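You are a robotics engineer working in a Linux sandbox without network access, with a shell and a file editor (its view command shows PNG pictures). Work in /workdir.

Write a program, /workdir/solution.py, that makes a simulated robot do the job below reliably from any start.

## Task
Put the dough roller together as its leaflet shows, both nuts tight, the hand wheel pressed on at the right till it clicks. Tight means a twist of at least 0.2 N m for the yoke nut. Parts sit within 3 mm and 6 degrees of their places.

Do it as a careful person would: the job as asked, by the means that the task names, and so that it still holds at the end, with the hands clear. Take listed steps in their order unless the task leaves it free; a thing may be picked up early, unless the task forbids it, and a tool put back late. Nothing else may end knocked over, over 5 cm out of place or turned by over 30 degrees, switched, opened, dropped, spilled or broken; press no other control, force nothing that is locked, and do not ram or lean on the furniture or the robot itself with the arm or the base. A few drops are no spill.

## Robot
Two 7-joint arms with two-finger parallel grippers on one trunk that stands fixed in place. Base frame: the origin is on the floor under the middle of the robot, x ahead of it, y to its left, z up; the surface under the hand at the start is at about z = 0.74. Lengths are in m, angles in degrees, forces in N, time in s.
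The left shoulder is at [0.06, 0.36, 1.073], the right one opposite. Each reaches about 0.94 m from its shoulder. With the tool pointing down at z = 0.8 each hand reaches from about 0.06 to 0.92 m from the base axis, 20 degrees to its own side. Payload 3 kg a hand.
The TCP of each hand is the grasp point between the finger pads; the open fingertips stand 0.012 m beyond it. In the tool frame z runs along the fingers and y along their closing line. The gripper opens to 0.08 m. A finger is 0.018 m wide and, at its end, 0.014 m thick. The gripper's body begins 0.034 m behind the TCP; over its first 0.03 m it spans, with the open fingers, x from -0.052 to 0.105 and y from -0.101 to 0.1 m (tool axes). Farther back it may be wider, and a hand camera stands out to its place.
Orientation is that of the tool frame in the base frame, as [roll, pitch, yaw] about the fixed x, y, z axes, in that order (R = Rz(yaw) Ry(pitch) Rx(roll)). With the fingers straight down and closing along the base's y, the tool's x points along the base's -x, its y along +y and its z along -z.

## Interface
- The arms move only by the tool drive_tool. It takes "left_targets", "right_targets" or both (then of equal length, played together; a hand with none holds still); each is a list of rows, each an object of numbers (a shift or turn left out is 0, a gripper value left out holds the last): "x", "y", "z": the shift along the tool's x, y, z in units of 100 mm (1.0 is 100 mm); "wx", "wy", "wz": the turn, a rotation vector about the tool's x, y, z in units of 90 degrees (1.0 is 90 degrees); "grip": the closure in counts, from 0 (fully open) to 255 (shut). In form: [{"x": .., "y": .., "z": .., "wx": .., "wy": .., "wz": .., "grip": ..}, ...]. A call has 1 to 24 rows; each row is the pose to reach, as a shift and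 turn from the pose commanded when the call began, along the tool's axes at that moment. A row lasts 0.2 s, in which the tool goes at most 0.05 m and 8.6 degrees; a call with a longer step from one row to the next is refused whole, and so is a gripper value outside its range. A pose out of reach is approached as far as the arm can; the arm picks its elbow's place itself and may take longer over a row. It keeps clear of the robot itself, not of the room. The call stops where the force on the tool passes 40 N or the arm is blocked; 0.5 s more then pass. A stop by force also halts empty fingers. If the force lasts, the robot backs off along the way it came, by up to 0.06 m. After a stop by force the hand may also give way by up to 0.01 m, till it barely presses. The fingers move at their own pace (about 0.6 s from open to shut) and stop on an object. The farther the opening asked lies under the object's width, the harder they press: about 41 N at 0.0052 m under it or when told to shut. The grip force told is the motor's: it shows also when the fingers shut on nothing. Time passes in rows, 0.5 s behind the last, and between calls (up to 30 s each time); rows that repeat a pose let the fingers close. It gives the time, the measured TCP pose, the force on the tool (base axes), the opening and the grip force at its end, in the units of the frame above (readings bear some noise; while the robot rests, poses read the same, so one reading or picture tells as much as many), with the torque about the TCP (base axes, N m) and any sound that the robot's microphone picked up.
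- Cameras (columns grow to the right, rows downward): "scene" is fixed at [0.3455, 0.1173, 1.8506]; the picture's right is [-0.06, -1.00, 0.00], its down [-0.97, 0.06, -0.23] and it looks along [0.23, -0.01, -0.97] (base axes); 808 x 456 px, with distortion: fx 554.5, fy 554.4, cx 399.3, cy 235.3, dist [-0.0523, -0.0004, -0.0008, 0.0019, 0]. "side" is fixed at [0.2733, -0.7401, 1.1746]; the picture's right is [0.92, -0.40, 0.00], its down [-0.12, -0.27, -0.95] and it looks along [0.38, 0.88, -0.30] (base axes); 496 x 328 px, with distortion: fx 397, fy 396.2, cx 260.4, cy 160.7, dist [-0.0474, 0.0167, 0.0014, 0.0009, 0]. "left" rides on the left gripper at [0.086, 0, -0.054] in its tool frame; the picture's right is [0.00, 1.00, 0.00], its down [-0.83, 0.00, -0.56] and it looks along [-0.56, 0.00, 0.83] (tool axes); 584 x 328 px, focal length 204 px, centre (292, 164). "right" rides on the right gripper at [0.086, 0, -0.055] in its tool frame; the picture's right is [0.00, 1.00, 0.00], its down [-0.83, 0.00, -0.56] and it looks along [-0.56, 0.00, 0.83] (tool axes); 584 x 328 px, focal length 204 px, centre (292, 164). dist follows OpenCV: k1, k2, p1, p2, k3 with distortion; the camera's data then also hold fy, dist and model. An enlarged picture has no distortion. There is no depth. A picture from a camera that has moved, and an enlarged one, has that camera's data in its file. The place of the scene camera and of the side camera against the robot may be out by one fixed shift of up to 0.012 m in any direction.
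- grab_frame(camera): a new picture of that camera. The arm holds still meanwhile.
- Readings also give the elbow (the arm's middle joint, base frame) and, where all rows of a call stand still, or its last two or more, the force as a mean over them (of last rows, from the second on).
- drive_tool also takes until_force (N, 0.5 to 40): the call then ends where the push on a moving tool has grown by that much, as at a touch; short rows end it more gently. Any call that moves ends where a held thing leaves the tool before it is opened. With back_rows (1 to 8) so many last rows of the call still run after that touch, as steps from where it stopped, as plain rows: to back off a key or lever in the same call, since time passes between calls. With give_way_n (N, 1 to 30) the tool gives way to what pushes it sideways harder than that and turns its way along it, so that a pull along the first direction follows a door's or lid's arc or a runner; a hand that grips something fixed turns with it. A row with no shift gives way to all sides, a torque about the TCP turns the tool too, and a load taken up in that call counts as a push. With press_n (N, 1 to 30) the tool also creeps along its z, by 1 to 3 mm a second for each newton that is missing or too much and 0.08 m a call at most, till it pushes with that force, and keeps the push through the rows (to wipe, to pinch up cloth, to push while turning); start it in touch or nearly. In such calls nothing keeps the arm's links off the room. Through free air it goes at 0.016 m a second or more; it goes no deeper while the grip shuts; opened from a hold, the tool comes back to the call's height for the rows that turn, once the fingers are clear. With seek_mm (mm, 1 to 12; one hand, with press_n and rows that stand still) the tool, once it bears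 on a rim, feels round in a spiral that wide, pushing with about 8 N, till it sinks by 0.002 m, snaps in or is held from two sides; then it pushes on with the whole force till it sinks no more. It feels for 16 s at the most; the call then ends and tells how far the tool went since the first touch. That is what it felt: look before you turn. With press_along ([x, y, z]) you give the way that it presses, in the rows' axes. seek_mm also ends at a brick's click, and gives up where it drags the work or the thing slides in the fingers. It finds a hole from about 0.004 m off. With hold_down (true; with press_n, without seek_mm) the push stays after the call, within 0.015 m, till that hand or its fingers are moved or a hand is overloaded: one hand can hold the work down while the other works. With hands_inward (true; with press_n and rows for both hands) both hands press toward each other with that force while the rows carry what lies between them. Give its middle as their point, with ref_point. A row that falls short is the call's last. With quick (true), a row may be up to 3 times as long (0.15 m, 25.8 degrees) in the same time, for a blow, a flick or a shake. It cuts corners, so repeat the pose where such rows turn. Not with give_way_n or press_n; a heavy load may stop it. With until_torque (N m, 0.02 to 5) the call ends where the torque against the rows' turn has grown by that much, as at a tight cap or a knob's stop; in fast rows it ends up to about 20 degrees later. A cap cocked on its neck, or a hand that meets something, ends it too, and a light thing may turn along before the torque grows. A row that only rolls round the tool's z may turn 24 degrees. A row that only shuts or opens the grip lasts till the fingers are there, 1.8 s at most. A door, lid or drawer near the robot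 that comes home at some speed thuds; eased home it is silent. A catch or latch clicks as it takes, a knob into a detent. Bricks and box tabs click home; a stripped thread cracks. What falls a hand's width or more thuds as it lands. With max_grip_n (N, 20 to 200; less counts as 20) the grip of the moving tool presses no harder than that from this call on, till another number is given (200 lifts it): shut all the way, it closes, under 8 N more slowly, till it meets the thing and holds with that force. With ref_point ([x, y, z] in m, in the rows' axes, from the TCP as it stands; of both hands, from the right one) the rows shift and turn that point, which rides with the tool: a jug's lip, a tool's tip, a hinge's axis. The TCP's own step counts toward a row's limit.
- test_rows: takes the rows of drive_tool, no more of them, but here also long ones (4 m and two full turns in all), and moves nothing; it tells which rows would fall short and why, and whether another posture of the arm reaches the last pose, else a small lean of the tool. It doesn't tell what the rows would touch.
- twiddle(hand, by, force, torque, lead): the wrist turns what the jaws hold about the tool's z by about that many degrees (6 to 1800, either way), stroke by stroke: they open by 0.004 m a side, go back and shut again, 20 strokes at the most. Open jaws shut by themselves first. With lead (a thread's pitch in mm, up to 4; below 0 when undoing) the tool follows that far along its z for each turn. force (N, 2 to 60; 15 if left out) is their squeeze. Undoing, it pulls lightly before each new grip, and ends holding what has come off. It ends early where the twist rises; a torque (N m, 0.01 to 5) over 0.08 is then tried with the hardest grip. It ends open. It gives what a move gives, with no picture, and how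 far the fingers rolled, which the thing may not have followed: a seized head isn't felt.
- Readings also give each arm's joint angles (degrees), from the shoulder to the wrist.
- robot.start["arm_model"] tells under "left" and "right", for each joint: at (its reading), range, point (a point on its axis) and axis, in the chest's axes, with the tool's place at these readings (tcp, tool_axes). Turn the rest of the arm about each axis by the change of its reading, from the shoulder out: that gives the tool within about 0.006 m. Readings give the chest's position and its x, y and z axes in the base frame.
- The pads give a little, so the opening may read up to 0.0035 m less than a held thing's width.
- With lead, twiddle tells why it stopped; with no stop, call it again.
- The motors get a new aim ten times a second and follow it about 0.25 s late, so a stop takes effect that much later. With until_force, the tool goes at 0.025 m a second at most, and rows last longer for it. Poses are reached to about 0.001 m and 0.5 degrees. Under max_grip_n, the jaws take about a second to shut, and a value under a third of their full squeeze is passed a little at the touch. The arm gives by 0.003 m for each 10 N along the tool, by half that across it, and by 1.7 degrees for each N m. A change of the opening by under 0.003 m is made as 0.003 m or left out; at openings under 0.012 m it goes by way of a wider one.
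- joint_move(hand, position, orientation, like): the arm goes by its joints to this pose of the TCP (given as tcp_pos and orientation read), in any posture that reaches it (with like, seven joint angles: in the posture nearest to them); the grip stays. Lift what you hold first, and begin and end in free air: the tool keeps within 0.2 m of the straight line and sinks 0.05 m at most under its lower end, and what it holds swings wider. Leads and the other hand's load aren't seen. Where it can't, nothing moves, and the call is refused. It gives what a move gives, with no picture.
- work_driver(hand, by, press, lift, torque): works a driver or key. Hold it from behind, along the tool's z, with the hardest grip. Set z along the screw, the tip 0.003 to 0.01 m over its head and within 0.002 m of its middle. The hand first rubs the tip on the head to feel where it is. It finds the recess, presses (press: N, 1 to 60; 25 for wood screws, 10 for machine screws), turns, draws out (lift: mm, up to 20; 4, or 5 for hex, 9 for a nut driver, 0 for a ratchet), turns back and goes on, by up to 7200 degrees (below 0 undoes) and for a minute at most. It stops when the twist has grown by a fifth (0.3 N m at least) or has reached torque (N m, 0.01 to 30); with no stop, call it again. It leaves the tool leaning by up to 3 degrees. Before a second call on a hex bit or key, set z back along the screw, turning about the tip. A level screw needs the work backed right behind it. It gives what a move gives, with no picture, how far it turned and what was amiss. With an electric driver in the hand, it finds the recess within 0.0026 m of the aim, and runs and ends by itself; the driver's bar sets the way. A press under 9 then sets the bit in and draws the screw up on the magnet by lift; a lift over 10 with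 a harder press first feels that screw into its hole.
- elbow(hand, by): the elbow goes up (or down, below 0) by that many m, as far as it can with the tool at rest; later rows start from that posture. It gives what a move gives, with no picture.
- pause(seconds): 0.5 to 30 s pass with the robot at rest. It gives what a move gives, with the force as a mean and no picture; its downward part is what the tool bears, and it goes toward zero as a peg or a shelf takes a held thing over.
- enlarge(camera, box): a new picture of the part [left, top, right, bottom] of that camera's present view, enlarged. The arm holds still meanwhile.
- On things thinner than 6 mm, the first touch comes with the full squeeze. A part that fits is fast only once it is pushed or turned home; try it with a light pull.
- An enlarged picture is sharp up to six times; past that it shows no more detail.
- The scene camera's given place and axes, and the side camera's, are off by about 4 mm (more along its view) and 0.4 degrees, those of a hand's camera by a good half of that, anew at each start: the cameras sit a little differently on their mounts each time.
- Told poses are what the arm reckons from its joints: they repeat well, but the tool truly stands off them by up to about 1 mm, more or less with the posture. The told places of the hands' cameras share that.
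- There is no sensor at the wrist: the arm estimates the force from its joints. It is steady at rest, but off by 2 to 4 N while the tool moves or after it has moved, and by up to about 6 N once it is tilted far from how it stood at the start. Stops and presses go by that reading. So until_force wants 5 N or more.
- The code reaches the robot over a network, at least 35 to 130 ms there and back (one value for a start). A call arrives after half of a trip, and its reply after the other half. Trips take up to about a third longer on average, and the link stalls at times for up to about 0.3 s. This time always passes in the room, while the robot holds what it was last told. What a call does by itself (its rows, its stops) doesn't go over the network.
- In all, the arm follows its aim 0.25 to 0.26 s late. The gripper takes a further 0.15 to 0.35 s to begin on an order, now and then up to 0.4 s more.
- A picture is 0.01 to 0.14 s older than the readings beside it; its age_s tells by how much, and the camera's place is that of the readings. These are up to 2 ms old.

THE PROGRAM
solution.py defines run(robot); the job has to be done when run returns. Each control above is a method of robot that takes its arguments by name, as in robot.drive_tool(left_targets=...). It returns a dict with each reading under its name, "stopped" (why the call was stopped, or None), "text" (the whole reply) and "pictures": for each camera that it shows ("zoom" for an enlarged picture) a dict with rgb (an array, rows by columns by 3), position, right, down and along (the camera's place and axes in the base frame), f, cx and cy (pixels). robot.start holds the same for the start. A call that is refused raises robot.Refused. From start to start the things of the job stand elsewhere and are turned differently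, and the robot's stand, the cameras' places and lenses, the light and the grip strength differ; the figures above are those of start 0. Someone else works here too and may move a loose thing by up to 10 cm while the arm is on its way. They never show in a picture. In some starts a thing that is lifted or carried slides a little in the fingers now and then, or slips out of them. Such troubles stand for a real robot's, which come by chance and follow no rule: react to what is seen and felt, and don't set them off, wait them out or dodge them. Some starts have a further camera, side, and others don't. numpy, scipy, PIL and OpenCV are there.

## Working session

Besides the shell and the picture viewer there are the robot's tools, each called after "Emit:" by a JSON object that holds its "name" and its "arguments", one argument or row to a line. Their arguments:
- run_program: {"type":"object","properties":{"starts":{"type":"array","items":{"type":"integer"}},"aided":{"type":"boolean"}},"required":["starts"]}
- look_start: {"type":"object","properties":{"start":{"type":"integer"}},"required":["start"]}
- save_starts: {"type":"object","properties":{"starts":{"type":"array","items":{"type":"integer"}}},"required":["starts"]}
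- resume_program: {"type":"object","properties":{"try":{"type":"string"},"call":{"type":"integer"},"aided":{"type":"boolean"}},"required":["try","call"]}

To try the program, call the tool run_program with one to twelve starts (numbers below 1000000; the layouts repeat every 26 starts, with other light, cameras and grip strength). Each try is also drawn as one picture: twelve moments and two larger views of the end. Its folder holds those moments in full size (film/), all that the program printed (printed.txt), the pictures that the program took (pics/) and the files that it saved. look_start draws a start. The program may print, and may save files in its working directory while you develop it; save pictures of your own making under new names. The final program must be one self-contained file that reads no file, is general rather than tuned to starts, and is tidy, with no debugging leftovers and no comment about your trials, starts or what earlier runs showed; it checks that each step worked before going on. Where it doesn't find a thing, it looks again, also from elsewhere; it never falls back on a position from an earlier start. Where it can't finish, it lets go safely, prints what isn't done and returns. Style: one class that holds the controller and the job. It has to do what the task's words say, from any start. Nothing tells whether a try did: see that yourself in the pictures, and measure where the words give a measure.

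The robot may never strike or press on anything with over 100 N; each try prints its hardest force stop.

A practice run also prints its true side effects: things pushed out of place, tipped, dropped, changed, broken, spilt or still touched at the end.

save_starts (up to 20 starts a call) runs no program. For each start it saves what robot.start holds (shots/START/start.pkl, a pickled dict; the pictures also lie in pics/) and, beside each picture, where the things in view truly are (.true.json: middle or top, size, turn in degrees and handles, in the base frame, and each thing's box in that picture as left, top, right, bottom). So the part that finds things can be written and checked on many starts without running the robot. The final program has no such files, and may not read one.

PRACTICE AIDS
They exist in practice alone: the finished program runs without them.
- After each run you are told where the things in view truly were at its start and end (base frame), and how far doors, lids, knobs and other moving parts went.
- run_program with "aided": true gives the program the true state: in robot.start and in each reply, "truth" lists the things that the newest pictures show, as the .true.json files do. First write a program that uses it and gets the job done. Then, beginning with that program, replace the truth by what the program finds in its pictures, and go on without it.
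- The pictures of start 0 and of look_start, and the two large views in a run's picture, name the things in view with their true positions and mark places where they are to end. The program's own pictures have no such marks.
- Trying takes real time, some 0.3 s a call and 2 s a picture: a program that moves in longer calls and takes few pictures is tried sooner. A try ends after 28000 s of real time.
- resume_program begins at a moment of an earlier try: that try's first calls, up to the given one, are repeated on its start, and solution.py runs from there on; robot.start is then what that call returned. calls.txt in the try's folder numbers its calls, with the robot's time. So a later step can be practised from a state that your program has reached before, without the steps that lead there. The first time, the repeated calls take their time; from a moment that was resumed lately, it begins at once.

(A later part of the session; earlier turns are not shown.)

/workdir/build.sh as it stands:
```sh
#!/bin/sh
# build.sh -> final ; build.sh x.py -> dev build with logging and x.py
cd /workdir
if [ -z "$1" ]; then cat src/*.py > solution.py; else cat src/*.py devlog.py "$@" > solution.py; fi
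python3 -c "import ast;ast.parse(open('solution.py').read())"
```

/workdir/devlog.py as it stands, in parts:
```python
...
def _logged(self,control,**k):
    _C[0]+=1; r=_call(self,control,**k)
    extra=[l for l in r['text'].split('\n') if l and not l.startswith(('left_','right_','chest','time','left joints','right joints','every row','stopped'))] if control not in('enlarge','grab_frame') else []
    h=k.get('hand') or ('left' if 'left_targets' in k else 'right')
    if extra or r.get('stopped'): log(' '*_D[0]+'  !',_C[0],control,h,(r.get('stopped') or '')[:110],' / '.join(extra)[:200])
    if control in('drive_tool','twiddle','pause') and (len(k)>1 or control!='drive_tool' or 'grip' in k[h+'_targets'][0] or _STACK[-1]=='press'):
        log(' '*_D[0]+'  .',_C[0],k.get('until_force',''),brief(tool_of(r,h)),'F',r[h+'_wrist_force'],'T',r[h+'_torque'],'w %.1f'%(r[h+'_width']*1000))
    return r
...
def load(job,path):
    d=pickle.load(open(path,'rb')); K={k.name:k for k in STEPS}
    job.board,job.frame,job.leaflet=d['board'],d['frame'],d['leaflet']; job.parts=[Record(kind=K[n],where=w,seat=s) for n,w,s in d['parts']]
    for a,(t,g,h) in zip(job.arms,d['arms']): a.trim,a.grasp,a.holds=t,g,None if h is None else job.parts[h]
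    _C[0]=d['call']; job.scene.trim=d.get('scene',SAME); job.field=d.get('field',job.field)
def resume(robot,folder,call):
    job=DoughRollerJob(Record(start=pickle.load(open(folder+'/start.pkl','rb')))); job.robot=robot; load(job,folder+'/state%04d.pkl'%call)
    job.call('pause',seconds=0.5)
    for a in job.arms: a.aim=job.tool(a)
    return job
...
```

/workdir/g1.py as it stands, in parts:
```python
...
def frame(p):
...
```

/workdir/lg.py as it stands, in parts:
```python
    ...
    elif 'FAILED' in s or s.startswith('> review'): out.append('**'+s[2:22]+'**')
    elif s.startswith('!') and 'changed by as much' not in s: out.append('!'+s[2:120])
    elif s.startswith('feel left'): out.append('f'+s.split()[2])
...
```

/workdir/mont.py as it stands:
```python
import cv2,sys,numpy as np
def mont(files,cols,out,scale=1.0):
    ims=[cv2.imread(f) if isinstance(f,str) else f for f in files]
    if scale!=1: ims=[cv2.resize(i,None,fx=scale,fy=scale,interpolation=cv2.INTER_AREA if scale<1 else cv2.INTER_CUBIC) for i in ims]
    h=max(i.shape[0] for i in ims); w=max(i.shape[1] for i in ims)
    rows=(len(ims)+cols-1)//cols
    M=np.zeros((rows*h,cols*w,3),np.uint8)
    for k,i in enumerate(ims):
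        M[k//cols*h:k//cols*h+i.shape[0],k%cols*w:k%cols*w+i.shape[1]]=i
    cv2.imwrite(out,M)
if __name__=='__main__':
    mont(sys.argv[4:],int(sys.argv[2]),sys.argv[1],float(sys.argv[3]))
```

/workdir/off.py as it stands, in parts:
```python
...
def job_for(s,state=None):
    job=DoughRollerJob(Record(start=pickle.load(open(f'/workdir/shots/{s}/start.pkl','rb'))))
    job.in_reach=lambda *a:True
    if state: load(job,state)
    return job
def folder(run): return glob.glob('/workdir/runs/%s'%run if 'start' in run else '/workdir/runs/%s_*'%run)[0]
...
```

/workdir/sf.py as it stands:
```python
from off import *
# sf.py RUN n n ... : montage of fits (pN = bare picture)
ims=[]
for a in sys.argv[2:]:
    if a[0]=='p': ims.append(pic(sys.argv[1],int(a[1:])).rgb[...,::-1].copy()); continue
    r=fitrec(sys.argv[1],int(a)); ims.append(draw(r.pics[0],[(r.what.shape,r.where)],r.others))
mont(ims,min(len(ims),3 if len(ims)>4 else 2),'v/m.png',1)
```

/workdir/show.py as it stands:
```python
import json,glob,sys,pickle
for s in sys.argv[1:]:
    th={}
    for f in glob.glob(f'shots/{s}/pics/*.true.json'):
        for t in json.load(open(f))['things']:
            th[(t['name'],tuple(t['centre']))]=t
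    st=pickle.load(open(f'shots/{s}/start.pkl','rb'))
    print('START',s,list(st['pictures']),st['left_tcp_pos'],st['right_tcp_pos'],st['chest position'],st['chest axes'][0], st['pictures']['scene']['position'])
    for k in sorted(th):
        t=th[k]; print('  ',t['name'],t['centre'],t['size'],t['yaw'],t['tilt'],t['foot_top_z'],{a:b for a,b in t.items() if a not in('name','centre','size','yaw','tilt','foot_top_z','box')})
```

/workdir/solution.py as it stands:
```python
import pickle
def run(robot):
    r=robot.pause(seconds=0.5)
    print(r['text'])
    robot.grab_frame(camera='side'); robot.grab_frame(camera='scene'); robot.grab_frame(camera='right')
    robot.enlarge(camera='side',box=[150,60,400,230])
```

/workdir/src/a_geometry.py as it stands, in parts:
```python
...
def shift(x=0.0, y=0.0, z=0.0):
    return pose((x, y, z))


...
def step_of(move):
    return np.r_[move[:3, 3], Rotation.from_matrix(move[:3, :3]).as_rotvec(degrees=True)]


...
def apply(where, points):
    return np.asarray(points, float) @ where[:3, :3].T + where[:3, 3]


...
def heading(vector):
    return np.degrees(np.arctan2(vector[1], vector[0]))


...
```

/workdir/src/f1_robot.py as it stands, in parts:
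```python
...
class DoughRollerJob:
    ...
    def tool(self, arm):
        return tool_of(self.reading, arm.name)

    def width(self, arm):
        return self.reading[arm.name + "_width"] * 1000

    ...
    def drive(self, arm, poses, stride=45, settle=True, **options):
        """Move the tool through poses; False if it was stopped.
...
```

View /workdir/v/m.png

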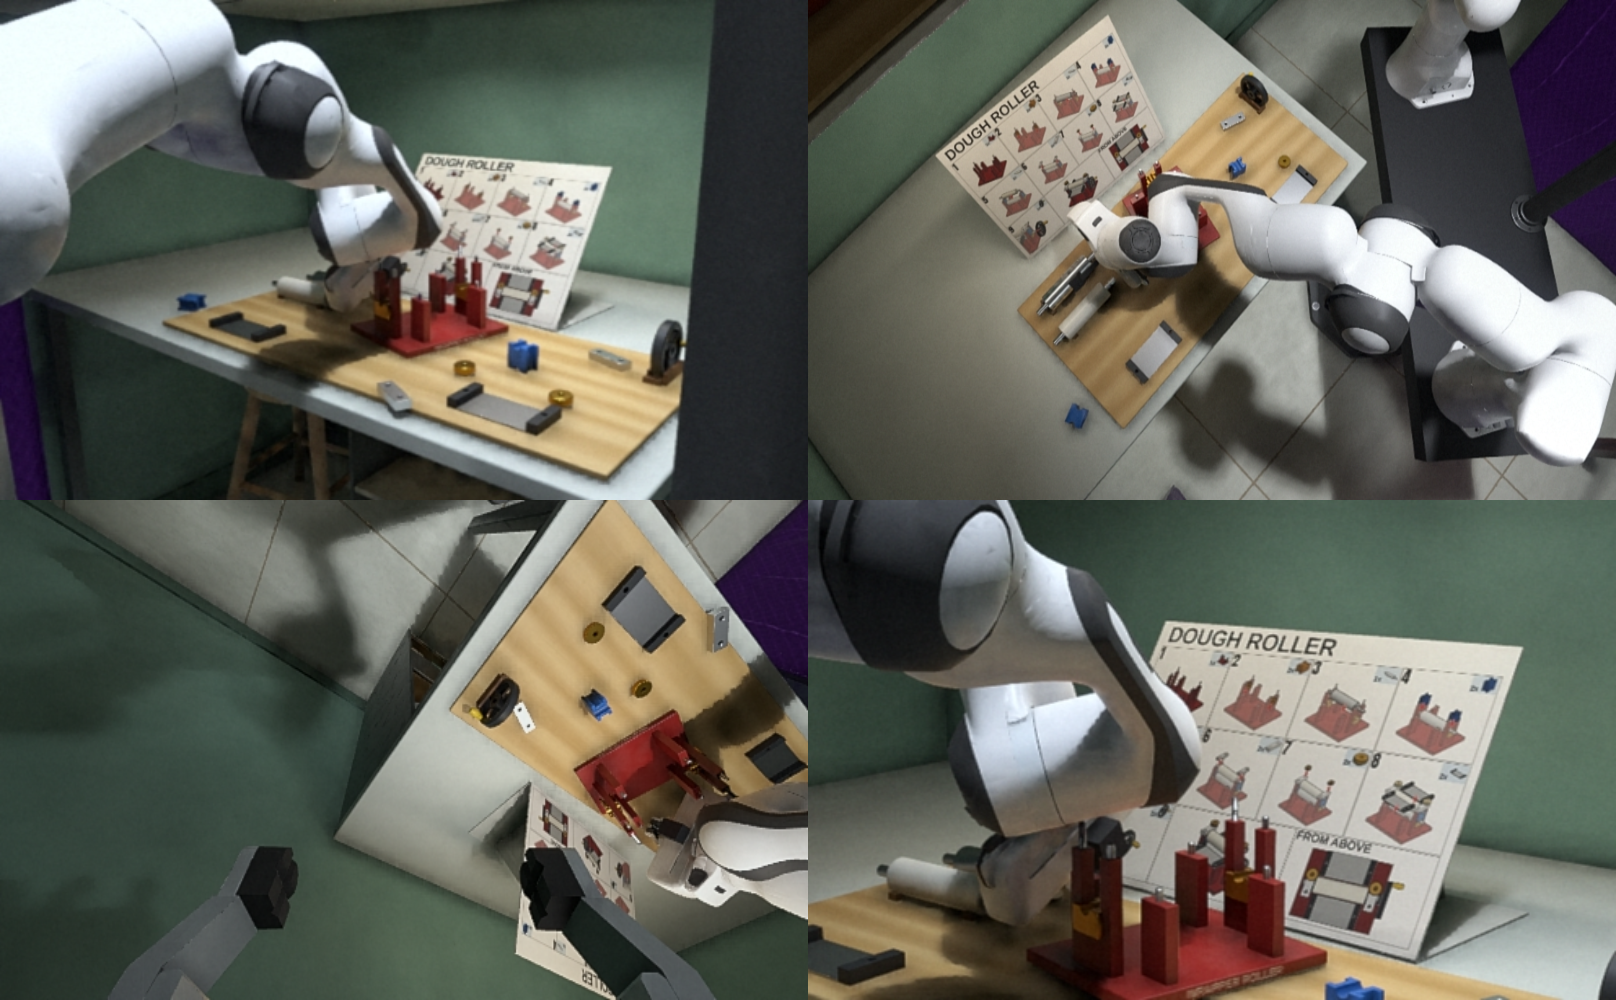

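```bash
cd /workdir; sed -i "s/not l.startswith(('left_'/not l.startswith(('stops so far','hardest press','left_'/" devlog.py; sed -i "s/    elif s.startswith('!') and 'changed by as much' not in s:/    elif s.startswith('!') and 'changed by as much' not in s and not re.search(r'(left|right)  (stops so|hardest)',s):/" lg.py; for s in 1 3; do echo == $s; grep -n "left the tool" -B16 -A6 runs/020_start$s/log.txt | cut -c1-250 | grep -v "stops so far: .$" | head -60; done
```

```text
== 1
119- > locate #116 t172 left <drive roller (905.0 106.4 770.9 | 0.0 0.0 -134.9)>
120-    fit060 p117 drive roller 0.45/54 (904.8 105.8 771.2 | -0.0 -0.2 -134.4) d [ 0.49  0.26  0.34 -0.   -0.17  0.45] n4
121-    fit061 p117 drive roller 0.46/56 (904.9 106.0 771.5 | -0.0 -0.3 -134.5) d [-0.16 -0.11  0.23 -0.   -0.13 -0.08] n2
122-    rec062 p117 drive roller 0.46/56 (904.9 106.0 771.5 | -0.0 -0.3 -134.5)
123-> plan #117 t172 [<drive roller (904.9 106.0 771.5 | -0.0 -0.3 -134.5)>]
124-< plan <move drive roller left cost 8.3 lift 0.0 w 36/52 grasp (52.6 -2.8 8.7 | 161.3 -15.2 -174.9) to (618.0 135.0 770.9 | -18.0 0.0 60.0)> cpu 52.5
125-   . 121  (808.4 59.6 838.0 | 151.7 0.0 45.0) F [1.4, 1.7, 0.4] T [-0.3, -0.04, 0.01] w 52.0
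126-> locate #122 t206 left <drive roller (904.9 106.0 771.5 | -0.0 -0.3 -134.5)>
127-   fit063 p123 drive roller 0.48/93 (904.8 106.5 771.5 | 0.0 -0.5 -134.8) d [-0.34 -0.35  0.06  0.   -0.17 -0.25] n4
128-   fit064 p123 drive roller 0.49/95 (904.9 106.6 771.5 | 0.0 -0.6 -134.8) d [-0.04 -0.01 -0.01 -0.   -0.15 -0.05] n2
129-   rec065 p123 drive roller 0.48/94 (904.9 106.5 771.5 | 0.0 -0.6 -134.8)
130-> take #123 t206
131-   . 125 9 (865.5 71.4 780.9 | 161.3 -14.6 50.0) F [0.2, 1.2, 1.0] T [-0.3, -0.11, 0.05] w 52.0
132-   feel left 0.4 [-0.16  0.31 -0.12]
133-   . 126  (865.4 71.2 780.7 | 161.3 -14.6 50.0) F [-0.1, -0.5, 1.5] T [-0.26, -0.07, -0.15] w 35.6
134-> set_down #127 t214
135:    ! 129 drive_tool left stopped in row 9 (left hand): the held thing left the tool; the commanded pose is now the measured one 
136- < travel FAILED cpu 0.1 left (644.5 180.9 825.0 | 179.9 -16.0 -120.2)
137-< set_down FAILED cpu 0.1
138-> review #129 t216
139- > find_frame #129 t216
140-    fit066 p133 frame 0.56/292 (667.3 -4.6 751.4 | 0.2 -0.3 -134.9) d [-1.59 -0.06  0.01  0.    0.    0.08] n1
141-    fit067 p133 frame 0.55/283 (667.3 -4.6 751.4 | -0.2 0.3 45.1) d [ 0.53  1.19  0.01 -0.   -0.    0.11] n1
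== 3
114-> check_seat #103 t129
115-   fit055 p104 frame 0.57/152 (656.6 -204.9 751.5 | 0.1 0.2 135.6) d [-0.2   0.14  0.13  0.04  0.04 -0.01] n1
116-   fit056 p104 frame 0.57/152 (656.6 -204.9 751.5 | 0.1 0.2 135.6) d [-0.2   0.15  0.13  0.04  0.04 -0.01] n1
117-   fit057 p104 bearing 0.47/30 (710.6 -257.1 807.5 | -0.3 -0.2 -44.2) d [ 0.28  0.34 -0.02 -0.17  0.01  0.14] n25
118-> plan #104 t129 [<drive roller (890.2 -50.7 769.1 | -0.0 -0.1 -135.1)>]
119-< plan <move drive roller right cost 6.6 lift 0.0 w 36/52 grasp (53.9 -0.9 8.6 | -173.4 23.9 2.7) to (494.1 -294.6 769.3 | -6.0 0.0 -30.0)> cpu 49.2
120-   . 108  (712.1 -255.3 914.2 | -179.6 -15.4 -134.6) F [-0.1, -0.3, 0.2] T [0.09, -0.07, -0.05] w 52.0
121-> locate #109 t165 right <drive roller (890.2 -50.7 769.1 | -0.0 -0.1 -135.1)>
122-   fit058 p110 drive roller 0.49/75 (890.3 -48.3 769.9 | -0.0 -0.1 -134.9) d [-1.71 -1.59  0.8  -0.   -0.02  0.11] n4
123-   fit059 p110 drive roller 0.50/76 (890.1 -48.5 770.2 | -0.0 -0.2 -134.9) d [ 0.25 -0.03  0.24 -0.   -0.06 -0.  ] n2
124-   rec060 p110 drive roller 0.50/76 (890.1 -48.5 770.2 | -0.0 -0.2 -134.9)
125-> take #110 t165
126-   . 112 9 (851.1 -85.9 778.4 | -173.3 23.6 -132.1) F [1.4, -0.2, 1.4] T [0.18, 0.11, 0.33] w 52.0
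127-   feel left 0.6 [-0.28 -0.17  0.56]
128-   . 113  (851.3 -86.7 778.6 | -173.2 23.7 -132.1) F [1.3, -2.2, 1.2] T [0.25, 0.03, 0.2] w 35.4
129-> set_down #114 t173
130:    ! 116 drive_tool right stopped in row 13 (right hand): the held thing left the tool; the commanded pose is now the measured one 
131- < travel FAILED cpu 0.1 right (541.3 -321.8 822.6 | -179.8 24.0 -29.8)
132-< set_down FAILED cpu 0.1
133-> review #116 t177
134- > find_frame #116 t177
135-    fit061 p119 frame 0.63/462 (656.6 -205.1 751.5 | 0.1 0.2 135.6) d [-0.12  0.17 -0.    0.   -0.   -0.04] n1
136-    fit062 p119 frame 0.61/443 (656.6 -205.1 751.5 | -0.1 -0.2 -44.4) d [ 0.1  -0.16 -0.   -0.    0.   -0.04] n1
```

```bash
cd /workdir; python3 - <<'E'
from off import *
for s in range(13):
    j=job_for(s,'tmp/layout%d.pkl'%s)
    B=inv(j.board)
    print(s,'board',j.board[:2,3].round(),round(heading(j.board[:2,0])),'frame',apply(B,j.frame[:3,3])[:2].round(),round(heading((B@j.frame)[:2,0])),'drive',[ (p.where[:2,3].round(), round(norm((p.where[:3,3]-j.arms[0].shoulder)[:2]))) for p in j.parts if p.kind is DRIVE], j.arms[0].shoulder.round())
E
```

```text
0 board [644.  71.] -90 frame [ 7. 43.] -129 drive [(array([765., 346.]), 705)] [  60.  360. 1073.]
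1 board [646.  19.] -135 frame [ 1. 32.] 0 drive [(array([926., 128.]), 897)] [  60.  360. 1073.]
2 board [544.  71.] -90 frame [  2. -13.] 87 drive [(array([665., 346.]), 605)] [  60.  360. 1073.]
3 board [ 611. -156.] -135 frame [ 2. 66.] -89 drive [(array([891., -50.]), 926)] [  60.  360. 1073.]
4 board [649.  21.] -135 frame [-2. 52.] 75 drive [(array([926., 128.]), 896)] [  60.  360. 1073.]
5 board [444. 419.] -90 frame [-1. 31.] 0 drive [(array([566., 695.]), 607)] [  60.  360. 1073.]
6 board [442. 386.] -90 frame [  5. -29.] 95 drive [(array([564., 658.]), 585)] [  60.  360. 1073.]
7 board [614. -18.] -135 frame [59. 61.] 173 drive [(array([890.,  91.]), 872)] [  60.  360. 1073.]
8 board [445. 369.] -90 frame [-35.  61.] -87 drive [(array([566., 645.]), 581)] [  60.  360. 1073.]
9 board [646.  18.] -135 frame [ 0. 31.] 0 drive [(array([925., 128.]), 895)] [  60.  360. 1073.]
10 board [648.  17.] -135 frame [ 1. 29.] 0 drive [(array([927., 128.]), 897)] [  60.  360. 1073.]
11 board [642.  70.] -90 frame [ 0. 33.] 0 drive [(array([763., 345.]), 704)] [  60.  360. 1073.]
12 board [496. 423.] -90 frame [ 3. 29.] 0 drive [(array([616., 695.]), 649)] [  60.  360. 1073.]
```

```bash
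cd /workdir; sed -n 112,117p runs/020_start3/calls.txt; cat > x6.py <<'E'
def show(job,tag,arm):
    r=job.robot.grab_frame(camera='scene'); job.reading=r if 'left_tcp_pos' in r else job.reading
    T=job.tool(arm)
    for t in r.get('truth',[]):
        if t['name']=='drive roller': print(tag,'t',r.get('time'),'in tool',apply(inv(T),np.array(t['centre'])*1000).round(1),'tilt',t['tilt'],'w %.1f'%job.width(arm),'z %.0f'%T[2,3])
def run(robot):
    job=resume(robot,'/workdir/runs/020_start3',104); arm=job.arms[1]
    show(job,'start',arm)
    robot.pause(seconds=3); show(job,'pause',arm)
    job.drive(arm,[shift(z=40)@arm.aim],15); show(job,'up',arm)
    robot.pause(seconds=3); show(job,'pause',arm)
    for k in range(4):
        job.drive(arm,[shift(z=20*(-1)**k)@arm.aim],45); show(job,'updown',arm)
    for k in range(4):
        job.drive(arm,[shift(x=-45*(-1)**k)@arm.aim],45); show(job,'side',arm)
    for k in range(4):
        job.drive(arm,[shift(z=45*(-1)**k)@arm.aim],45); show(job,'updown45',arm)
E
./build.sh x6.py
```

```text
112 169.7 s drive_tool
113 172.2 s drive_tool
114 173.3 s drive_tool
115 173.5 s test_rows
116 176.7 s drive_tool
117 181.5 s drive_tool
```

Emit:
{"name": "resume_program", "arguments": {
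  "try": "020_start3",
  "call": 114,
  "aided": true
}}

```text
start 3: the program ran to its end; ended at 195 s after 32 calls; force stops 1, the hardest at 48 N; side effects: sheeter drive is still touched; picture: runs/022_start3/film.png
truly, at the start (base frame, m): roller frame middle [0.657, -0.204, 0.818], turned 136.0 degrees; drive roller middle [0.885, -0.056, 0.772], turned -45.0 degrees; pressure roller middle [0.841, 0.0, 0.772], turned -45.0 degrees; bronze bearing middle [0.745, -0.128, 0.763], turned 3.0 degrees; blue spacer middle [0.571, -0.088, 0.77], turned 108.0 degrees; roller yoke middle [0.299, -0.323, 0.758], turned 116.0 degrees; dough chute middle [0.74, 0.104, 0.759], turned -141.0 degrees; bronze bearing middle [0.696, -0.004, 0.763], turned 135.0 degrees; blue spacer middle [0.601, 0.054, 0.77], turned 32.0 degrees; roller yoke middle [0.475, -0.368, 0.758], turned 81.0 degrees; dough chute middle [0.445, -0.138, 0.759], turned 37.0 degrees; yoke nut middle [0.491, -0.185, 0.759], turned 30.0 degrees; yoke nut middle [0.393, -0.321, 0.759], turned 113.0 degrees; hand wheel middle [0.438, -0.475, 0.792], turned 135.0 degrees; dough roller board middle [0.612, -0.159, 0.755], turned -135.0 degrees
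truly, at the end (base frame, m): roller frame middle [0.657, -0.204, 0.818], turned 136.0 degrees; drive roller middle [0.849, -0.065, 0.816], turned -140.0 degrees; pressure roller middle [0.841, 0.0, 0.772], turned -45.0 degrees; bronze bearing middle [0.711, -0.257, 0.808], turned -44.0 degrees; blue spacer middle [0.571, -0.088, 0.77], turned 108.0 degrees; roller yoke middle [0.299, -0.323, 0.758], turned 116.0 degrees; dough chute middle [0.74, 0.104, 0.759], turned -141.0 degrees; bronze bearing middle [0.604, -0.152, 0.808], turned 136.0 degrees; blue spacer middle [0.601, 0.054, 0.77], turned 32.0 degrees; roller yoke middle [0.475, -0.368, 0.758], turned 81.0 degrees; dough chute middle [0.445, -0.138, 0.759], turned 37.0 degrees; yoke nut middle [0.491, -0.185, 0.759], turned 30.0 degrees; yoke nut middle [0.393, -0.321, 0.759], turned 113.0 degrees; hand wheel middle [0.438, -0.475, 0.792], turned 135.0 degrees; dough roller leaflet middle [0.865, -0.327, 0.873], turned -134.0 degrees; dough roller board middle [0.612, -0.159, 0.755], turned -135.0 degrees
start t None in tool [-32.5  -1.2  34.3] tilt 76 w 35.4 z 808
pause t None in tool [-32.5  -1.2  34.3] tilt 76 w 35.4 z 808
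up t None in tool [-20.2  -1.1  45. ] tilt 54 w 35.7 z 848
pause t None in tool [-19.6  -0.4  44.7] tilt 54 w 35.7 z 848
updown t None in tool [-14.    0.4  49. ] tilt 47 w 35.4 z 868
updown t None in tool [-19.2  -1.2  46.4] tilt 54 w 35.7 z 849
updown t None in tool [-13.1  -0.6  48.8] tilt 46 w 35.7 z 868
updown t None in tool [-19.1  -1.3  46.5] tilt 54 w 35.7 z 849
side t None in tool [-20.   -1.4  46.6] tilt 55 w 35.7 z 848
side t None in tool [-17.9  -1.1  46.1] tilt 54 w 35.4 z 849
side t None in tool [-17.6  -2.1  46.2] tilt 55 w 35.9 z 850
side t None in tool [-19.7  -2.2  45.9] tilt 54 w 35.7 z 849
updown45 t None in tool [-13.5  -1.2  47.8] tilt 45 w 35.4 z 890
updown45 t None in tool [-16.2  -0.2  45.8] tilt 54 w 35.4 z 850
updown45 t None in tool [-10.6  -1.4  47.6] tilt 44 w 35.4 z 891
updown45 t None in tool [-15.4  -1.1  44.5] tilt 53 w 35.7 z 850
```

```bash
cd /workdir; python3 lg.py 020_start6 | head -12 | cut -c1-900; python3 show.py 6 | grep bearing; grep -n "plan\|fit0.*bearing\|rec0.*bearing" runs/020_start6/log.txt | sed -n 1,60p | cut -c1-220
```

```text
<move bearing left cost 8.2 lift 28.9 w 24/30 to S(75.0 0.0 55.7 | 0.0 0.0  #38 L0.67/73 f0.6 S0.69/83,F0.68 f0.5 S0.67/80,F0.67 f0.4 f0.6 C0.46/23 [ 0.36 -0.67 -0.19] 
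<move bearing left cost 31.9 lift 0.0 w 34/50 to (489.0 209.5 763.4 | -180. #62 L0.69/67 f0.4 f1.8 L0.63/68 
<move bearing right cost 8.8 lift 0.0 w 34/50 to (549.0 209.4 765.2 | 0.0 1 #79 L0.54/28 f0.8 f1.6 L0.15/16 **locate FAILED cpu 1.** **set_down FAILED cpu ** **review #98 t136** 
<move bearing right cost 3.9 lift 27.0 w 24/40 to S(-75.0 0.0 55.7 | 0.0 0. #123 L0.29/38 f0.3 S0.62/71,F0.58 f0.5 S0.63/67,F0.61 f0.4 f4.3 f0.8 S0.61/64,F0.60 f0.2 f4.2 f0.6 S0.65/71,F0.59 f1.5 f4.7 f0.9 S0.66/73,F0.61 f1.3 f4.6 f0.8 S0.62/69,F0.60 f0.5 f4.4 f0.5 S0.63/69,F0.60 f1.4 f4.4 f0.6 S0.62/71,F0.61 f5.9 f0.5 S0.65/74,F0.62 f2.0 f27.1 f0.9 S0.62/73,F0.61 f1.6 f4.3 f0.8 S0.63/70,F0.60 f6.9 **insert FAILED cpu 14** **review #207 t274** !208 drive_tool left  left hand out of reach, approached as far as the arm can: row 3 (row 3: the arm would meet the ot !209 drive_tool right  right hand out of reach, approached as far as the arm can: row 1 (row 1: the arm would meet the  **locate FAILED cpu 1.** **locate FAILED cpu 5.** **locate FAILED cpu 0.** **locate FAILED cpu 0.** **locate FAILED cpu 0.** **locate FAILED cpu 0.** f2.3 !245 drive_tool left  left hand out of reach, approached a
   bronze bearing [0.346, 0.52, 0.763] [0.024, 0.034, 0.022] -123.0 0 [0.752, 0.774] {}
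   bronze bearing [0.633, 0.685, 0.752] [0.024, 0.034, 0.022] 10.0 90 [0.74, 0.764] {}
27:    rec018 p34 bearing 0.56/55 (347.4 523.5 762.5 | 0.1 0.1 57.6)
28:    rec019 p35 bearing 0.19/-7 (439.7 245.3 773.7 | 109.4 16.4 175.3)
29:    rec020 p36 bearing 0.54/46 (636.2 688.4 751.4 | 43.2 89.7 54.4)
32:> plan #38 t21 [<bearing (347.4 523.5 762.5 | 0.1 0.1 57.6)>, <bearing (636.2 688.4 751.4 | 43.2 89.7 54.4)>]
33:< plan <move bearing left cost 8.2 lift 28.9 w 24/30 grasp (-0.0 -1.2 10.9 | 180.0 -7.5 90.0) to S(75.0 0.0 55.7 | 0.0 0.0 0.0)> cpu 0.4
36:   fit023 p45 bearing 0.67/73 (346.4 520.1 762.5 | 0.2 0.1 56.4) d [-3.4  -1.01 -0.04  0.05 -0.07 -1.18] n4
37:   fit024 p45 bearing 0.67/73 (346.4 520.1 762.5 | 0.2 0.0 56.4) d [ 0.   -0.01 -0.02  0.04 -0.06  0.01] n2
38:   rec025 p45 bearing 0.67/73 (346.4 520.1 762.5 | 0.1 -0.1 56.5)
45:    fit026 p52 bearing 0.69/83 (488.3 390.3 902.9 | -0.2 0.1 5.3) d [ 0.47  0.61 -0.31 -0.18  0.36  0.22] n1
46:    fit027 p52 bearing 0.70/83 (488.3 390.5 903.0 | -0.1 0.0 5.4) d [ 0.48  0.83 -0.14 -0.11  0.33  0.35] n36
52:    fit030 p55 bearing 0.67/80 (488.1 389.8 880.0 | 0.1 -0.1 5.2) d [-0.38 -0.07  0.33  0.01 -0.19  0.06] n1
53:    fit031 p55 bearing 0.67/80 (488.0 389.9 880.1 | 0.2 -0.1 5.1) d [-0.39  0.03  0.43  0.08 -0.18  0.05] n36
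64:   fit036 p62 bearing 0.46/23 (487.8 388.8 807.9 | 0.3 0.2 6.0) d [ 0.36 -0.67 -0.19  0.11  0.18  0.95] n25
65:> plan #62 t70 [<bearing (636.2 688.4 751.4 | 43.2 89.7 54.4)>]
66:< plan <move bearing left cost 31.9 lift 0.0 w 34/50 grasp (-5.0 0.0 -0.7 | 0.0 82.5 0.0) to (489.0 209.5 763.4 | -180.0 90.0 0.0)> cpu 4.0
69:   fit037 p68 bearing 0.68/66 (633.2 684.4 751.2 | 45.5 89.7 57.2) d [ 0.21 -3.33 -3.76 -0.42  0.03 -0.01] n4
70:   fit038 p68 bearing 0.69/67 (633.2 684.4 751.0 | 46.5 89.8 58.2) d [ 0.11 -0.01  0.07 -0.01  0.02 -0.01] n2
71:   rec039 p68 bearing 0.69/67 (633.2 684.3 751.1 | -175.1 90.0 -163.6)
81:    fit040 p79 bearing 0.63/67 (490.3 211.1 763.2 | 10.4 89.9 -169.7) d [ 0.17 -1.07 -1.06  0.38 -0.05  0.01] n4
82:    fit041 p79 bearing 0.63/68 (490.2 211.1 763.1 | 18.5 89.9 -161.7) d [ 0.14 -0.03  0.09 -0.   -0.03  0.02] n2
83:    rec042 p79 bearing 0.63/68 (490.2 211.1 763.1 | 18.5 89.9 -161.7)
84:> plan #79 t100 [<bearing (490.2 211.1 763.1 | 18.5 89.9 -161.7)>]
85:< plan <move bearing right cost 8.8 lift 0.0 w 34/50 grasp (-6.4 0.0 6.4 | 180.0 45.0 180.0) to (549.0 209.4 765.2 | 0.0 15.0 120.0)> cpu 2.2
88:   fit043 p88 bearing 0.49/23 (491.9 212.4 762.6 | 8.7 89.6 -171.2) d [ 0.48 -1.31 -1.7  -0.34 -0.27  0.03] n4
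89:   fit044 p88 bearing 0.54/28 (492.0 212.4 762.1 | 8.3 89.5 -171.6) d [ 0.48 -0.04 -0.01  0.09 -0.18  0.02] n2
90:   rec045 p88 bearing 0.69/42 (490.7 212.6 759.9 | -4.4 83.5 175.4)
101:    fit046 p98 bearing 0.14/14 (551.2 209.5 762.0 | -0.0 -0.0 120.4) d [-0.72 -1.89 -0.54 -0.04 -0.04  0.22] n4
102:    fit047 p98 bearing 0.15/16 (551.1 209.8 761.7 | -0.1 -0.0 120.4) d [ 0.24 -0.01 -0.31 -0.03 -0.01 -0.01] n2
103:    rec048 p98 bearing 0.15/16 (551.1 209.8 761.7 | -0.1 -0.0 120.4)
147:    fit078 p113 bearing 0.65/85 (552.9 205.2 762.5 | -0.0 -0.0 120.4) d [-5.26 -1.12 -0.01 -0.04 -0.04  0.2 ] n4
148:    fit079 p113 bearing 0.65/85 (552.9 205.2 762.5 | -0.1 -0.1 120.4) d [-0.01 -0.   -0.02 -0.03 -0.03  0.01] n2
149:    rec080 p113 bearing 0.65/85 (552.9 205.2 762.5 | -0.1 -0.1 120.4)
160:> plan #123 t148 [<bearing (552.9 205.2 762.5 | -0.1 -0.1 120.4)>]
161:< plan <move bearing right cost 3.9 lift 27.0 w 24/40 grasp (0.0 2.3 10.7 | 180.0 15.0 90.0) to S(-75.0 0.0 55.7 | 0.0 0.0 180.0)> cpu 0.4
164:   fit087 p131 bearing 0.30/38 (557.7 204.8 762.3 | -0.1 -0.0 120.8) d [-2.8  -3.93 -0.21  0.    0.04  0.44] n4
165:   fit088 p131 bearing 0.29/38 (557.7 204.9 762.2 | -0.1 0.0 121.1) d [ 0.07 -0.09 -0.11  0.01  0.03  0.28] n2
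166:   rec089 p131 bearing 0.64/80 (557.1 204.4 758.0 | 0.2 0.1 120.5)
173:    fit090 p138 bearing 0.62/71 (339.6 377.0 903.7 | -0.3 -0.4 -173.4) d [-1.58 -0.32  0.08  0.21 -0.51  1.66] n1
174:    fit091 p138 bearing 0.67/73 (339.9 377.4 903.6 | -0.3 -0.4 -174.6) d [-1.94 -0.67 -0.02  0.21 -0.5   0.45] n36
180:    fit094 p141 bearing 0.63/67 (339.7 379.2 875.1 | -0.0 -0.4 -175.0) d [ 0.03 -0.24  0.24 -0.06 -0.39  0.05] n1
181:    fit095 p141 bearing 0.66/67 (340.0 379.4 875.1 | -0.1 -0.3 -176.1) d [-0.26 -0.38  0.2  -0.09 -0.27 -1.04] n36
192:    fit098 p148 bearing 0.61/64 (339.5 378.7 874.5 | -0.1 -0.0 -174.8) d [-0.13  0.13 -0.45 -0.11 -0.01  0.08] n1
193:    fit099 p148 bearing 0.64/64 (339.7 378.7 874.5 | -0.1 0.2 -175.6) d [-0.34  0.17 -0.46 -0.09  0.18 -0.7 ] n36
356:> plan_held #239 t298 right 0
```

```bash
cd /workdir; sed -n 85,104p runs/020_start6/log.txt | cut -c1-200; sed -n 161,200p runs/020_start6/log.txt | cut -c1-200; python3 sf.py 020_start6 39 44 45 47 88 89 90 94
```

```text
< plan <move bearing right cost 8.8 lift 0.0 w 34/50 grasp (-6.4 0.0 6.4 | 180.0 45.0 180.0) to (549.0 209.4 765.2 | 0.0 15.0 120.0)> cpu 2.2
   . 85  (328.7 -416.8 1172.9 | -180.0 0.0 168.2) F [0.4, -1.0, 0.1] T [0.14, -0.1, -0.09] w 49.9
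> locate #87 t118 right <bearing (490.2 211.1 763.1 | 18.5 89.9 -161.7)>
   fit043 p88 bearing 0.49/23 (491.9 212.4 762.6 | 8.7 89.6 -171.2) d [ 0.48 -1.31 -1.7  -0.34 -0.27  0.03] n4
   fit044 p88 bearing 0.54/28 (492.0 212.4 762.1 | 8.3 89.5 -171.6) d [ 0.48 -0.04 -0.01  0.09 -0.18  0.02] n2
   rec045 p88 bearing 0.69/42 (490.7 212.6 759.9 | -4.4 83.5 175.4)
> take #88 t118
   . 90 9 (485.5 212.4 767.6 | -179.5 -38.5 -0.6) F [-1.0, -2.3, 5.7] T [0.01, -0.02, 0.06] w 50.2
   feel left 0.8 [-0.36  0.17 -0.69]
   . 91  (485.3 212.1 767.5 | -179.6 -38.9 -0.2) F [-0.2, -1.0, 6.5] T [-0.13, 0.0, 0.16] w 34.1
> set_down #92 t126
   ! 95 drive_tool right stopped in row 16 (right hand): the force on the tool changed by as much as was asked; the commanded pose now  
   . 95 7 (551.8 204.8 772.6 | -179.7 29.6 -59.4) F [-2.0, -2.0, -0.3] T [0.06, -0.14, -0.11] w 34.1
   feel left 1.6 [-0.23  0.19 -1.54]
   . 96  (551.7 204.8 772.5 | -179.7 29.6 -59.4) F [-2.2, -2.0, -0.6] T [0.06, -0.13, -0.11] w 40.0
 > locate #97 t136 right <bearing (549.2 209.2 762.5 | 0.0 0.0 120.2)>
    fit046 p98 bearing 0.14/14 (551.2 209.5 762.0 | -0.0 -0.0 120.4) d [-0.72 -1.89 -0.54 -0.04 -0.04  0.22] n4
    fit047 p98 bearing 0.15/16 (551.1 209.8 761.7 | -0.1 -0.0 120.4) d [ 0.24 -0.01 -0.31 -0.03 -0.01 -0.01] n2
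    rec048 p98 bearing 0.15/16 (551.1 209.8 761.7 | -0.1 -0.0 120.4)
 < locate FAILED cpu 1.6
< plan <move bearing right cost 3.9 lift 27.0 w 24/40 grasp (0.0 2.3 10.7 | 180.0 15.0 90.0) to S(-75.0 0.0 55.7 | 0.0 0.0 180.0)> cpu 0.4
   . 128  (331.0 -416.7 1173.4 | -179.8 0.2 168.2) F [-1.5, 0.0, 0.7] T [-0.1, -0.17, 0.01] w 40.0
> locate #130 t177 right <bearing (552.9 205.2 762.5 | -0.1 -0.1 120.4)>
   fit087 p131 bearing 0.30/38 (557.7 204.8 762.3 | -0.1 -0.0 120.8) d [-2.8  -3.93 -0.21  0.    0.04  0.44] n4
   fit088 p131 bearing 0.29/38 (557.7 204.9 762.2 | -0.1 0.0 121.1) d [ 0.07 -0.09 -0.11  0.01  0.03  0.28] n2
   rec089 p131 bearing 0.64/80 (557.1 204.4 758.0 | 0.2 0.1 120.5)
> take #131 t177
   . 133 9 (555.4 203.3 768.6 | -179.6 14.8 -149.1) F [0.2, -1.7, 1.7] T [0.06, 0.09, -0.06] w 40.0
   feel left 0.3 [-0.25 -0.06  0.06]
   . 134  (555.5 203.2 768.7 | -180.0 14.6 -149.2) F [-0.4, -1.7, 2.3] T [0.1, 0.09, -0.17] w 23.9
> insert #135 t184
 > sight #137 t188
    fit090 p138 bearing 0.62/71 (339.6 377.0 903.7 | -0.3 -0.4 -173.4) d [-1.58 -0.32  0.08  0.21 -0.51  1.66] n1
    fit091 p138 bearing 0.67/73 (339.9 377.4 903.6 | -0.3 -0.4 -174.6) d [-1.94 -0.67 -0.02  0.21 -0.5   0.45] n36
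    fit092 p138 frame 0.58/381 (414.5 386.2 747.5 | 0.1 -0.0 5.1) d [ 1.18  2.13 -4.86 -0.15 -0.03  0.07] n1
    fit093 p138 frame 0.58/381 (414.5 386.2 747.5 | 0.1 -0.0 5.1) d [ 1.19  2.16 -4.88 -0.15 -0.04  0.06] n1
   . 140 9 (338.2 376.5 885.5 | -179.6 15.0 -86.3) F [-0.7, -1.2, -1.0] T [0.07, -0.19, 0.09] w 23.9
   feel left 0.5 [0.06 0.4  0.25]
 > sight #140 t191
    fit094 p141 bearing 0.63/67 (339.7 379.2 875.1 | -0.0 -0.4 -175.0) d [ 0.03 -0.24  0.24 -0.06 -0.39  0.05] n1
    fit095 p141 bearing 0.66/67 (340.0 379.4 875.1 | -0.1 -0.3 -176.1) d [-0.26 -0.38  0.2  -0.09 -0.27 -1.04] n36
    fit096 p141 frame 0.61/368 (414.4 386.2 747.3 | 0.0 -0.0 5.1) d [-0.01  0.01 -0.19 -0.04 -0.   -0.04] n1
    fit097 p141 frame 0.61/368 (414.4 386.2 747.3 | 0.0 -0.0 5.1) d [-0.01  0.01 -0.19 -0.04 -0.   -0.04] n1
   . 144 9 (338.0 377.0 872.6 | -179.2 15.0 -86.1) F [-1.4, -0.5, -0.9] T [-0.08, -0.16, 0.13] w 23.9
   feel left 0.4 [ 0.15 -0.18 -0.29]
   ! 145 drive_tool right stopped in row 11 (right hand): the force on the tool changed by as much as was asked; the commanded pose now  
   . 145 9 (338.4 377.2 844.7 | -179.2 14.9 -86.1) F [-2.7, -1.5, 2.7] T [-0.09, -0.11, 0.16] w 23.9
   feel left 4.3 [-0.26 -0.34 -4.32]
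   . 147 9 (337.8 376.1 885.3 | -179.2 15.0 -86.1) F [0.0, -0.5, -1.9] T [0.05, 0.13, -0.17] w 23.9
   feel left 0.8 [0.43 0.7  0.01]
 > sight #147 t200
    fit098 p148 bearing 0.61/64 (339.5 378.7 874.5 | -0.1 -0.0 -174.8) d [-0.13  0.13 -0.45 -0.11 -0.01  0.08] n1
    fit099 p148 bearing 0.64/64 (339.7 378.7 874.5 | -0.1 0.2 -175.6) d [-0.34  0.17 -0.46 -0.09  0.18 -0.7 ] n36
    fit100 p148 frame 0.60/365 (414.7 386.1 746.8 | -0.0 0.0 5.0) d [ 0.24 -0.15 -0.51 -0.05  0.01 -0.04] n1
    fit101 p148 frame 0.60/365 (414.7 386.1 746.8 | -0.0 0.0 5.0) d [ 0.24 -0.15 -0.51 -0.05  0.01 -0.04] n1
   . 151 9 (338.1 377.1 872.2 | -179.2 15.1 -86.0) F [-2.4, 1.1, 0.5] T [-0.15, -0.11, -0.06] w 23.9
   feel left 0.2 [ 0.18 -0.09  0.07]
   . 152 9 (338.1 376.9 844.5 | -179.2 15.0 -86.0) F [-3.9, -0.8, 7.2] T [-0.15, 0.2, 0.19] w 23.9
   feel left 4.2 [ 0.2   0.09 -4.16]
   . 154 9 (337.9 377.3 884.9 | -179.1 14.5 -86.5) F [-1.0, -1.8, -2.3] T [0.23, -0.05, -0.08] w 23.9
```

View /workdir/v/m.png

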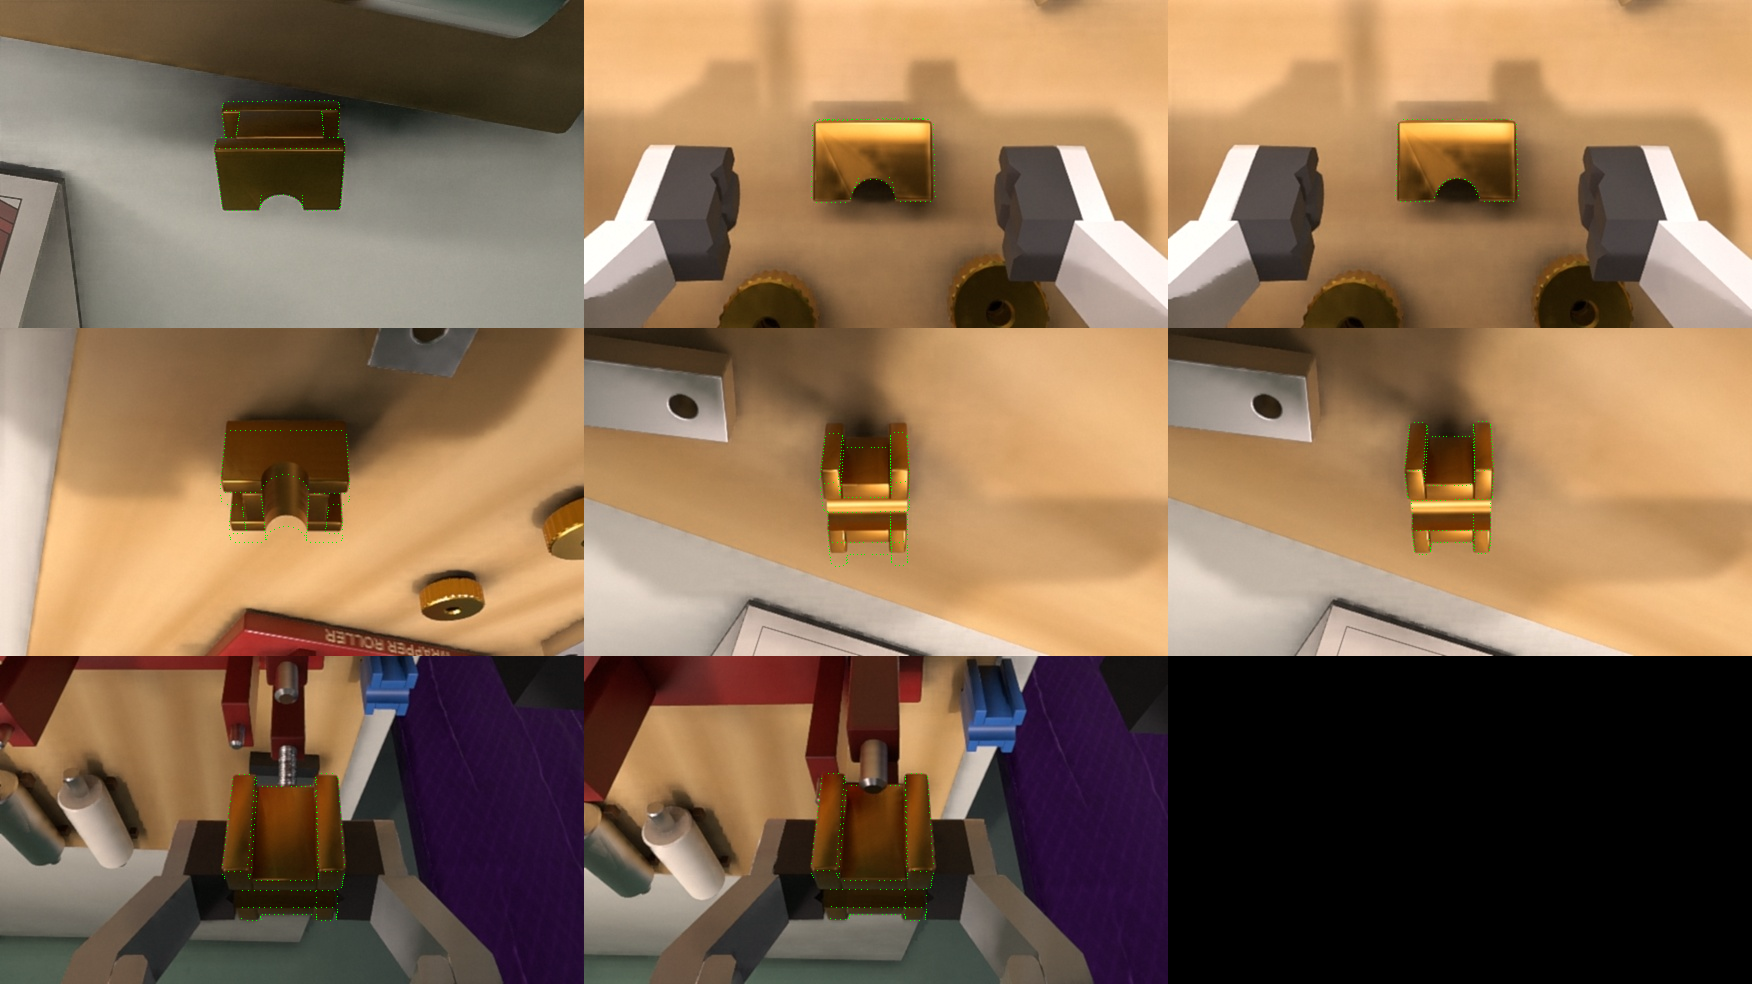

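```bash
cd /workdir; head -16 runs/020_start6/log.txt | cut -c1-200; python3 - <<'E'
from off import *
for r in ['019_start2']+['020_start%d'%s for s in (0,1,3,4,6,9)]:
    f=sorted(glob.glob(folder(r)+'/state*.pkl'))[0]; d=pickle.load(open(f,'rb'))
    print(r,[step_of(a[0]).round(2) for a in d['arms']], d['frame'][2,3].round(1))
E
python3 sf.py 020_start6 p1 p2
```

```text
> calibrate #0 t0 left
> calibrate #1 t0 right
> find_board #2 t0
> find_leaflet #5 t8
   fit001 p7 leaflet 0.39/90 (662.6 417.6 740.0 | 0.0 0.0 -91.5) d [ 0.57  0.29  0.    0.    0.   -0.41] n3
> find_frame #7 t11
   fit002 p9 frame 0.66/433 (414.9 391.8 752.0 | 0.0 0.0 5.0) d [-0.44  0.16  0.    0.    0.   -0.86] n1
   fit003 p9 frame 0.65/415 (414.9 391.8 752.0 | 0.0 0.0 -175.0) d [ 0.45 -0.2   0.    0.    0.   -0.86] n1
> align_scene #9 t11
   fit004 p12 frame 0.62/463 (413.7 383.6 751.5 | 0.0 0.0 5.1) d [-0.98  2.4  -0.48  0.    0.    0.06] n1
   fit005 p12 frame 0.60/443 (413.7 383.6 751.4 | 0.0 0.0 -174.9) d [-0.48 -2.25 -0.56  0.    0.    0.08] n1
 > find_frame #12 t16
    fit006 p15 frame 0.66/430 (414.8 391.8 752.0 | 0.0 0.0 5.0) d [-0.05  0.01  0.    0.    0.   -0.  ] n1
    fit007 p15 frame 0.65/413 (414.8 391.9 752.0 | 0.0 0.0 -175.0) d [ 0.06 -0.05  0.    0.    0.    0.  ] n1
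> find_parts #15 t21
 > search #15 t21
019_start2 [array([-0.13,  1.58,  5.48, -0.01,  0.02, -0.23]), array([-0.42,  3.29, -1.53, -0.01,  0.  , -0.01])] 751.4
020_start0 [array([ 0.49,  1.35, -3.37, -0.  , -0.03,  0.07]), array([ 1.23, -0.43,  5.91,  0.  , -0.01,  0.  ])] 752.3
020_start1 [array([-1.37, -0.91,  0.19,  0.01, -0.01, -0.1 ]), array([-0.42, -1.8 , -3.62, -0.02,  0.  , -0.01])] 752.9
020_start3 [array([-0.83, -1.54, -3.26,  0.03,  0.  ,  0.02]), array([ 1.36,  1.97, -2.11,  0.02,  0.  ,  0.26])] 751.3
020_start4 [array([ 0.69, -0.39,  0.26,  0.02,  0.02, -0.06]), array([-1.79, -0.99,  3.9 ,  0.01,  0.01, -0.23])] 751.3
020_start6 [array([ 0.19, -0.34,  3.69, -0.  ,  0.  , -0.09]), array([0., 0., 0., 0., 0., 0.])] 751.5
020_start9 [array([-0.55,  1.34,  0.2 ,  0.03,  0.01,  0.04]), array([-0.48,  1.15, -3.4 , -0.01,  0.01,  0.08])] 751.7
```

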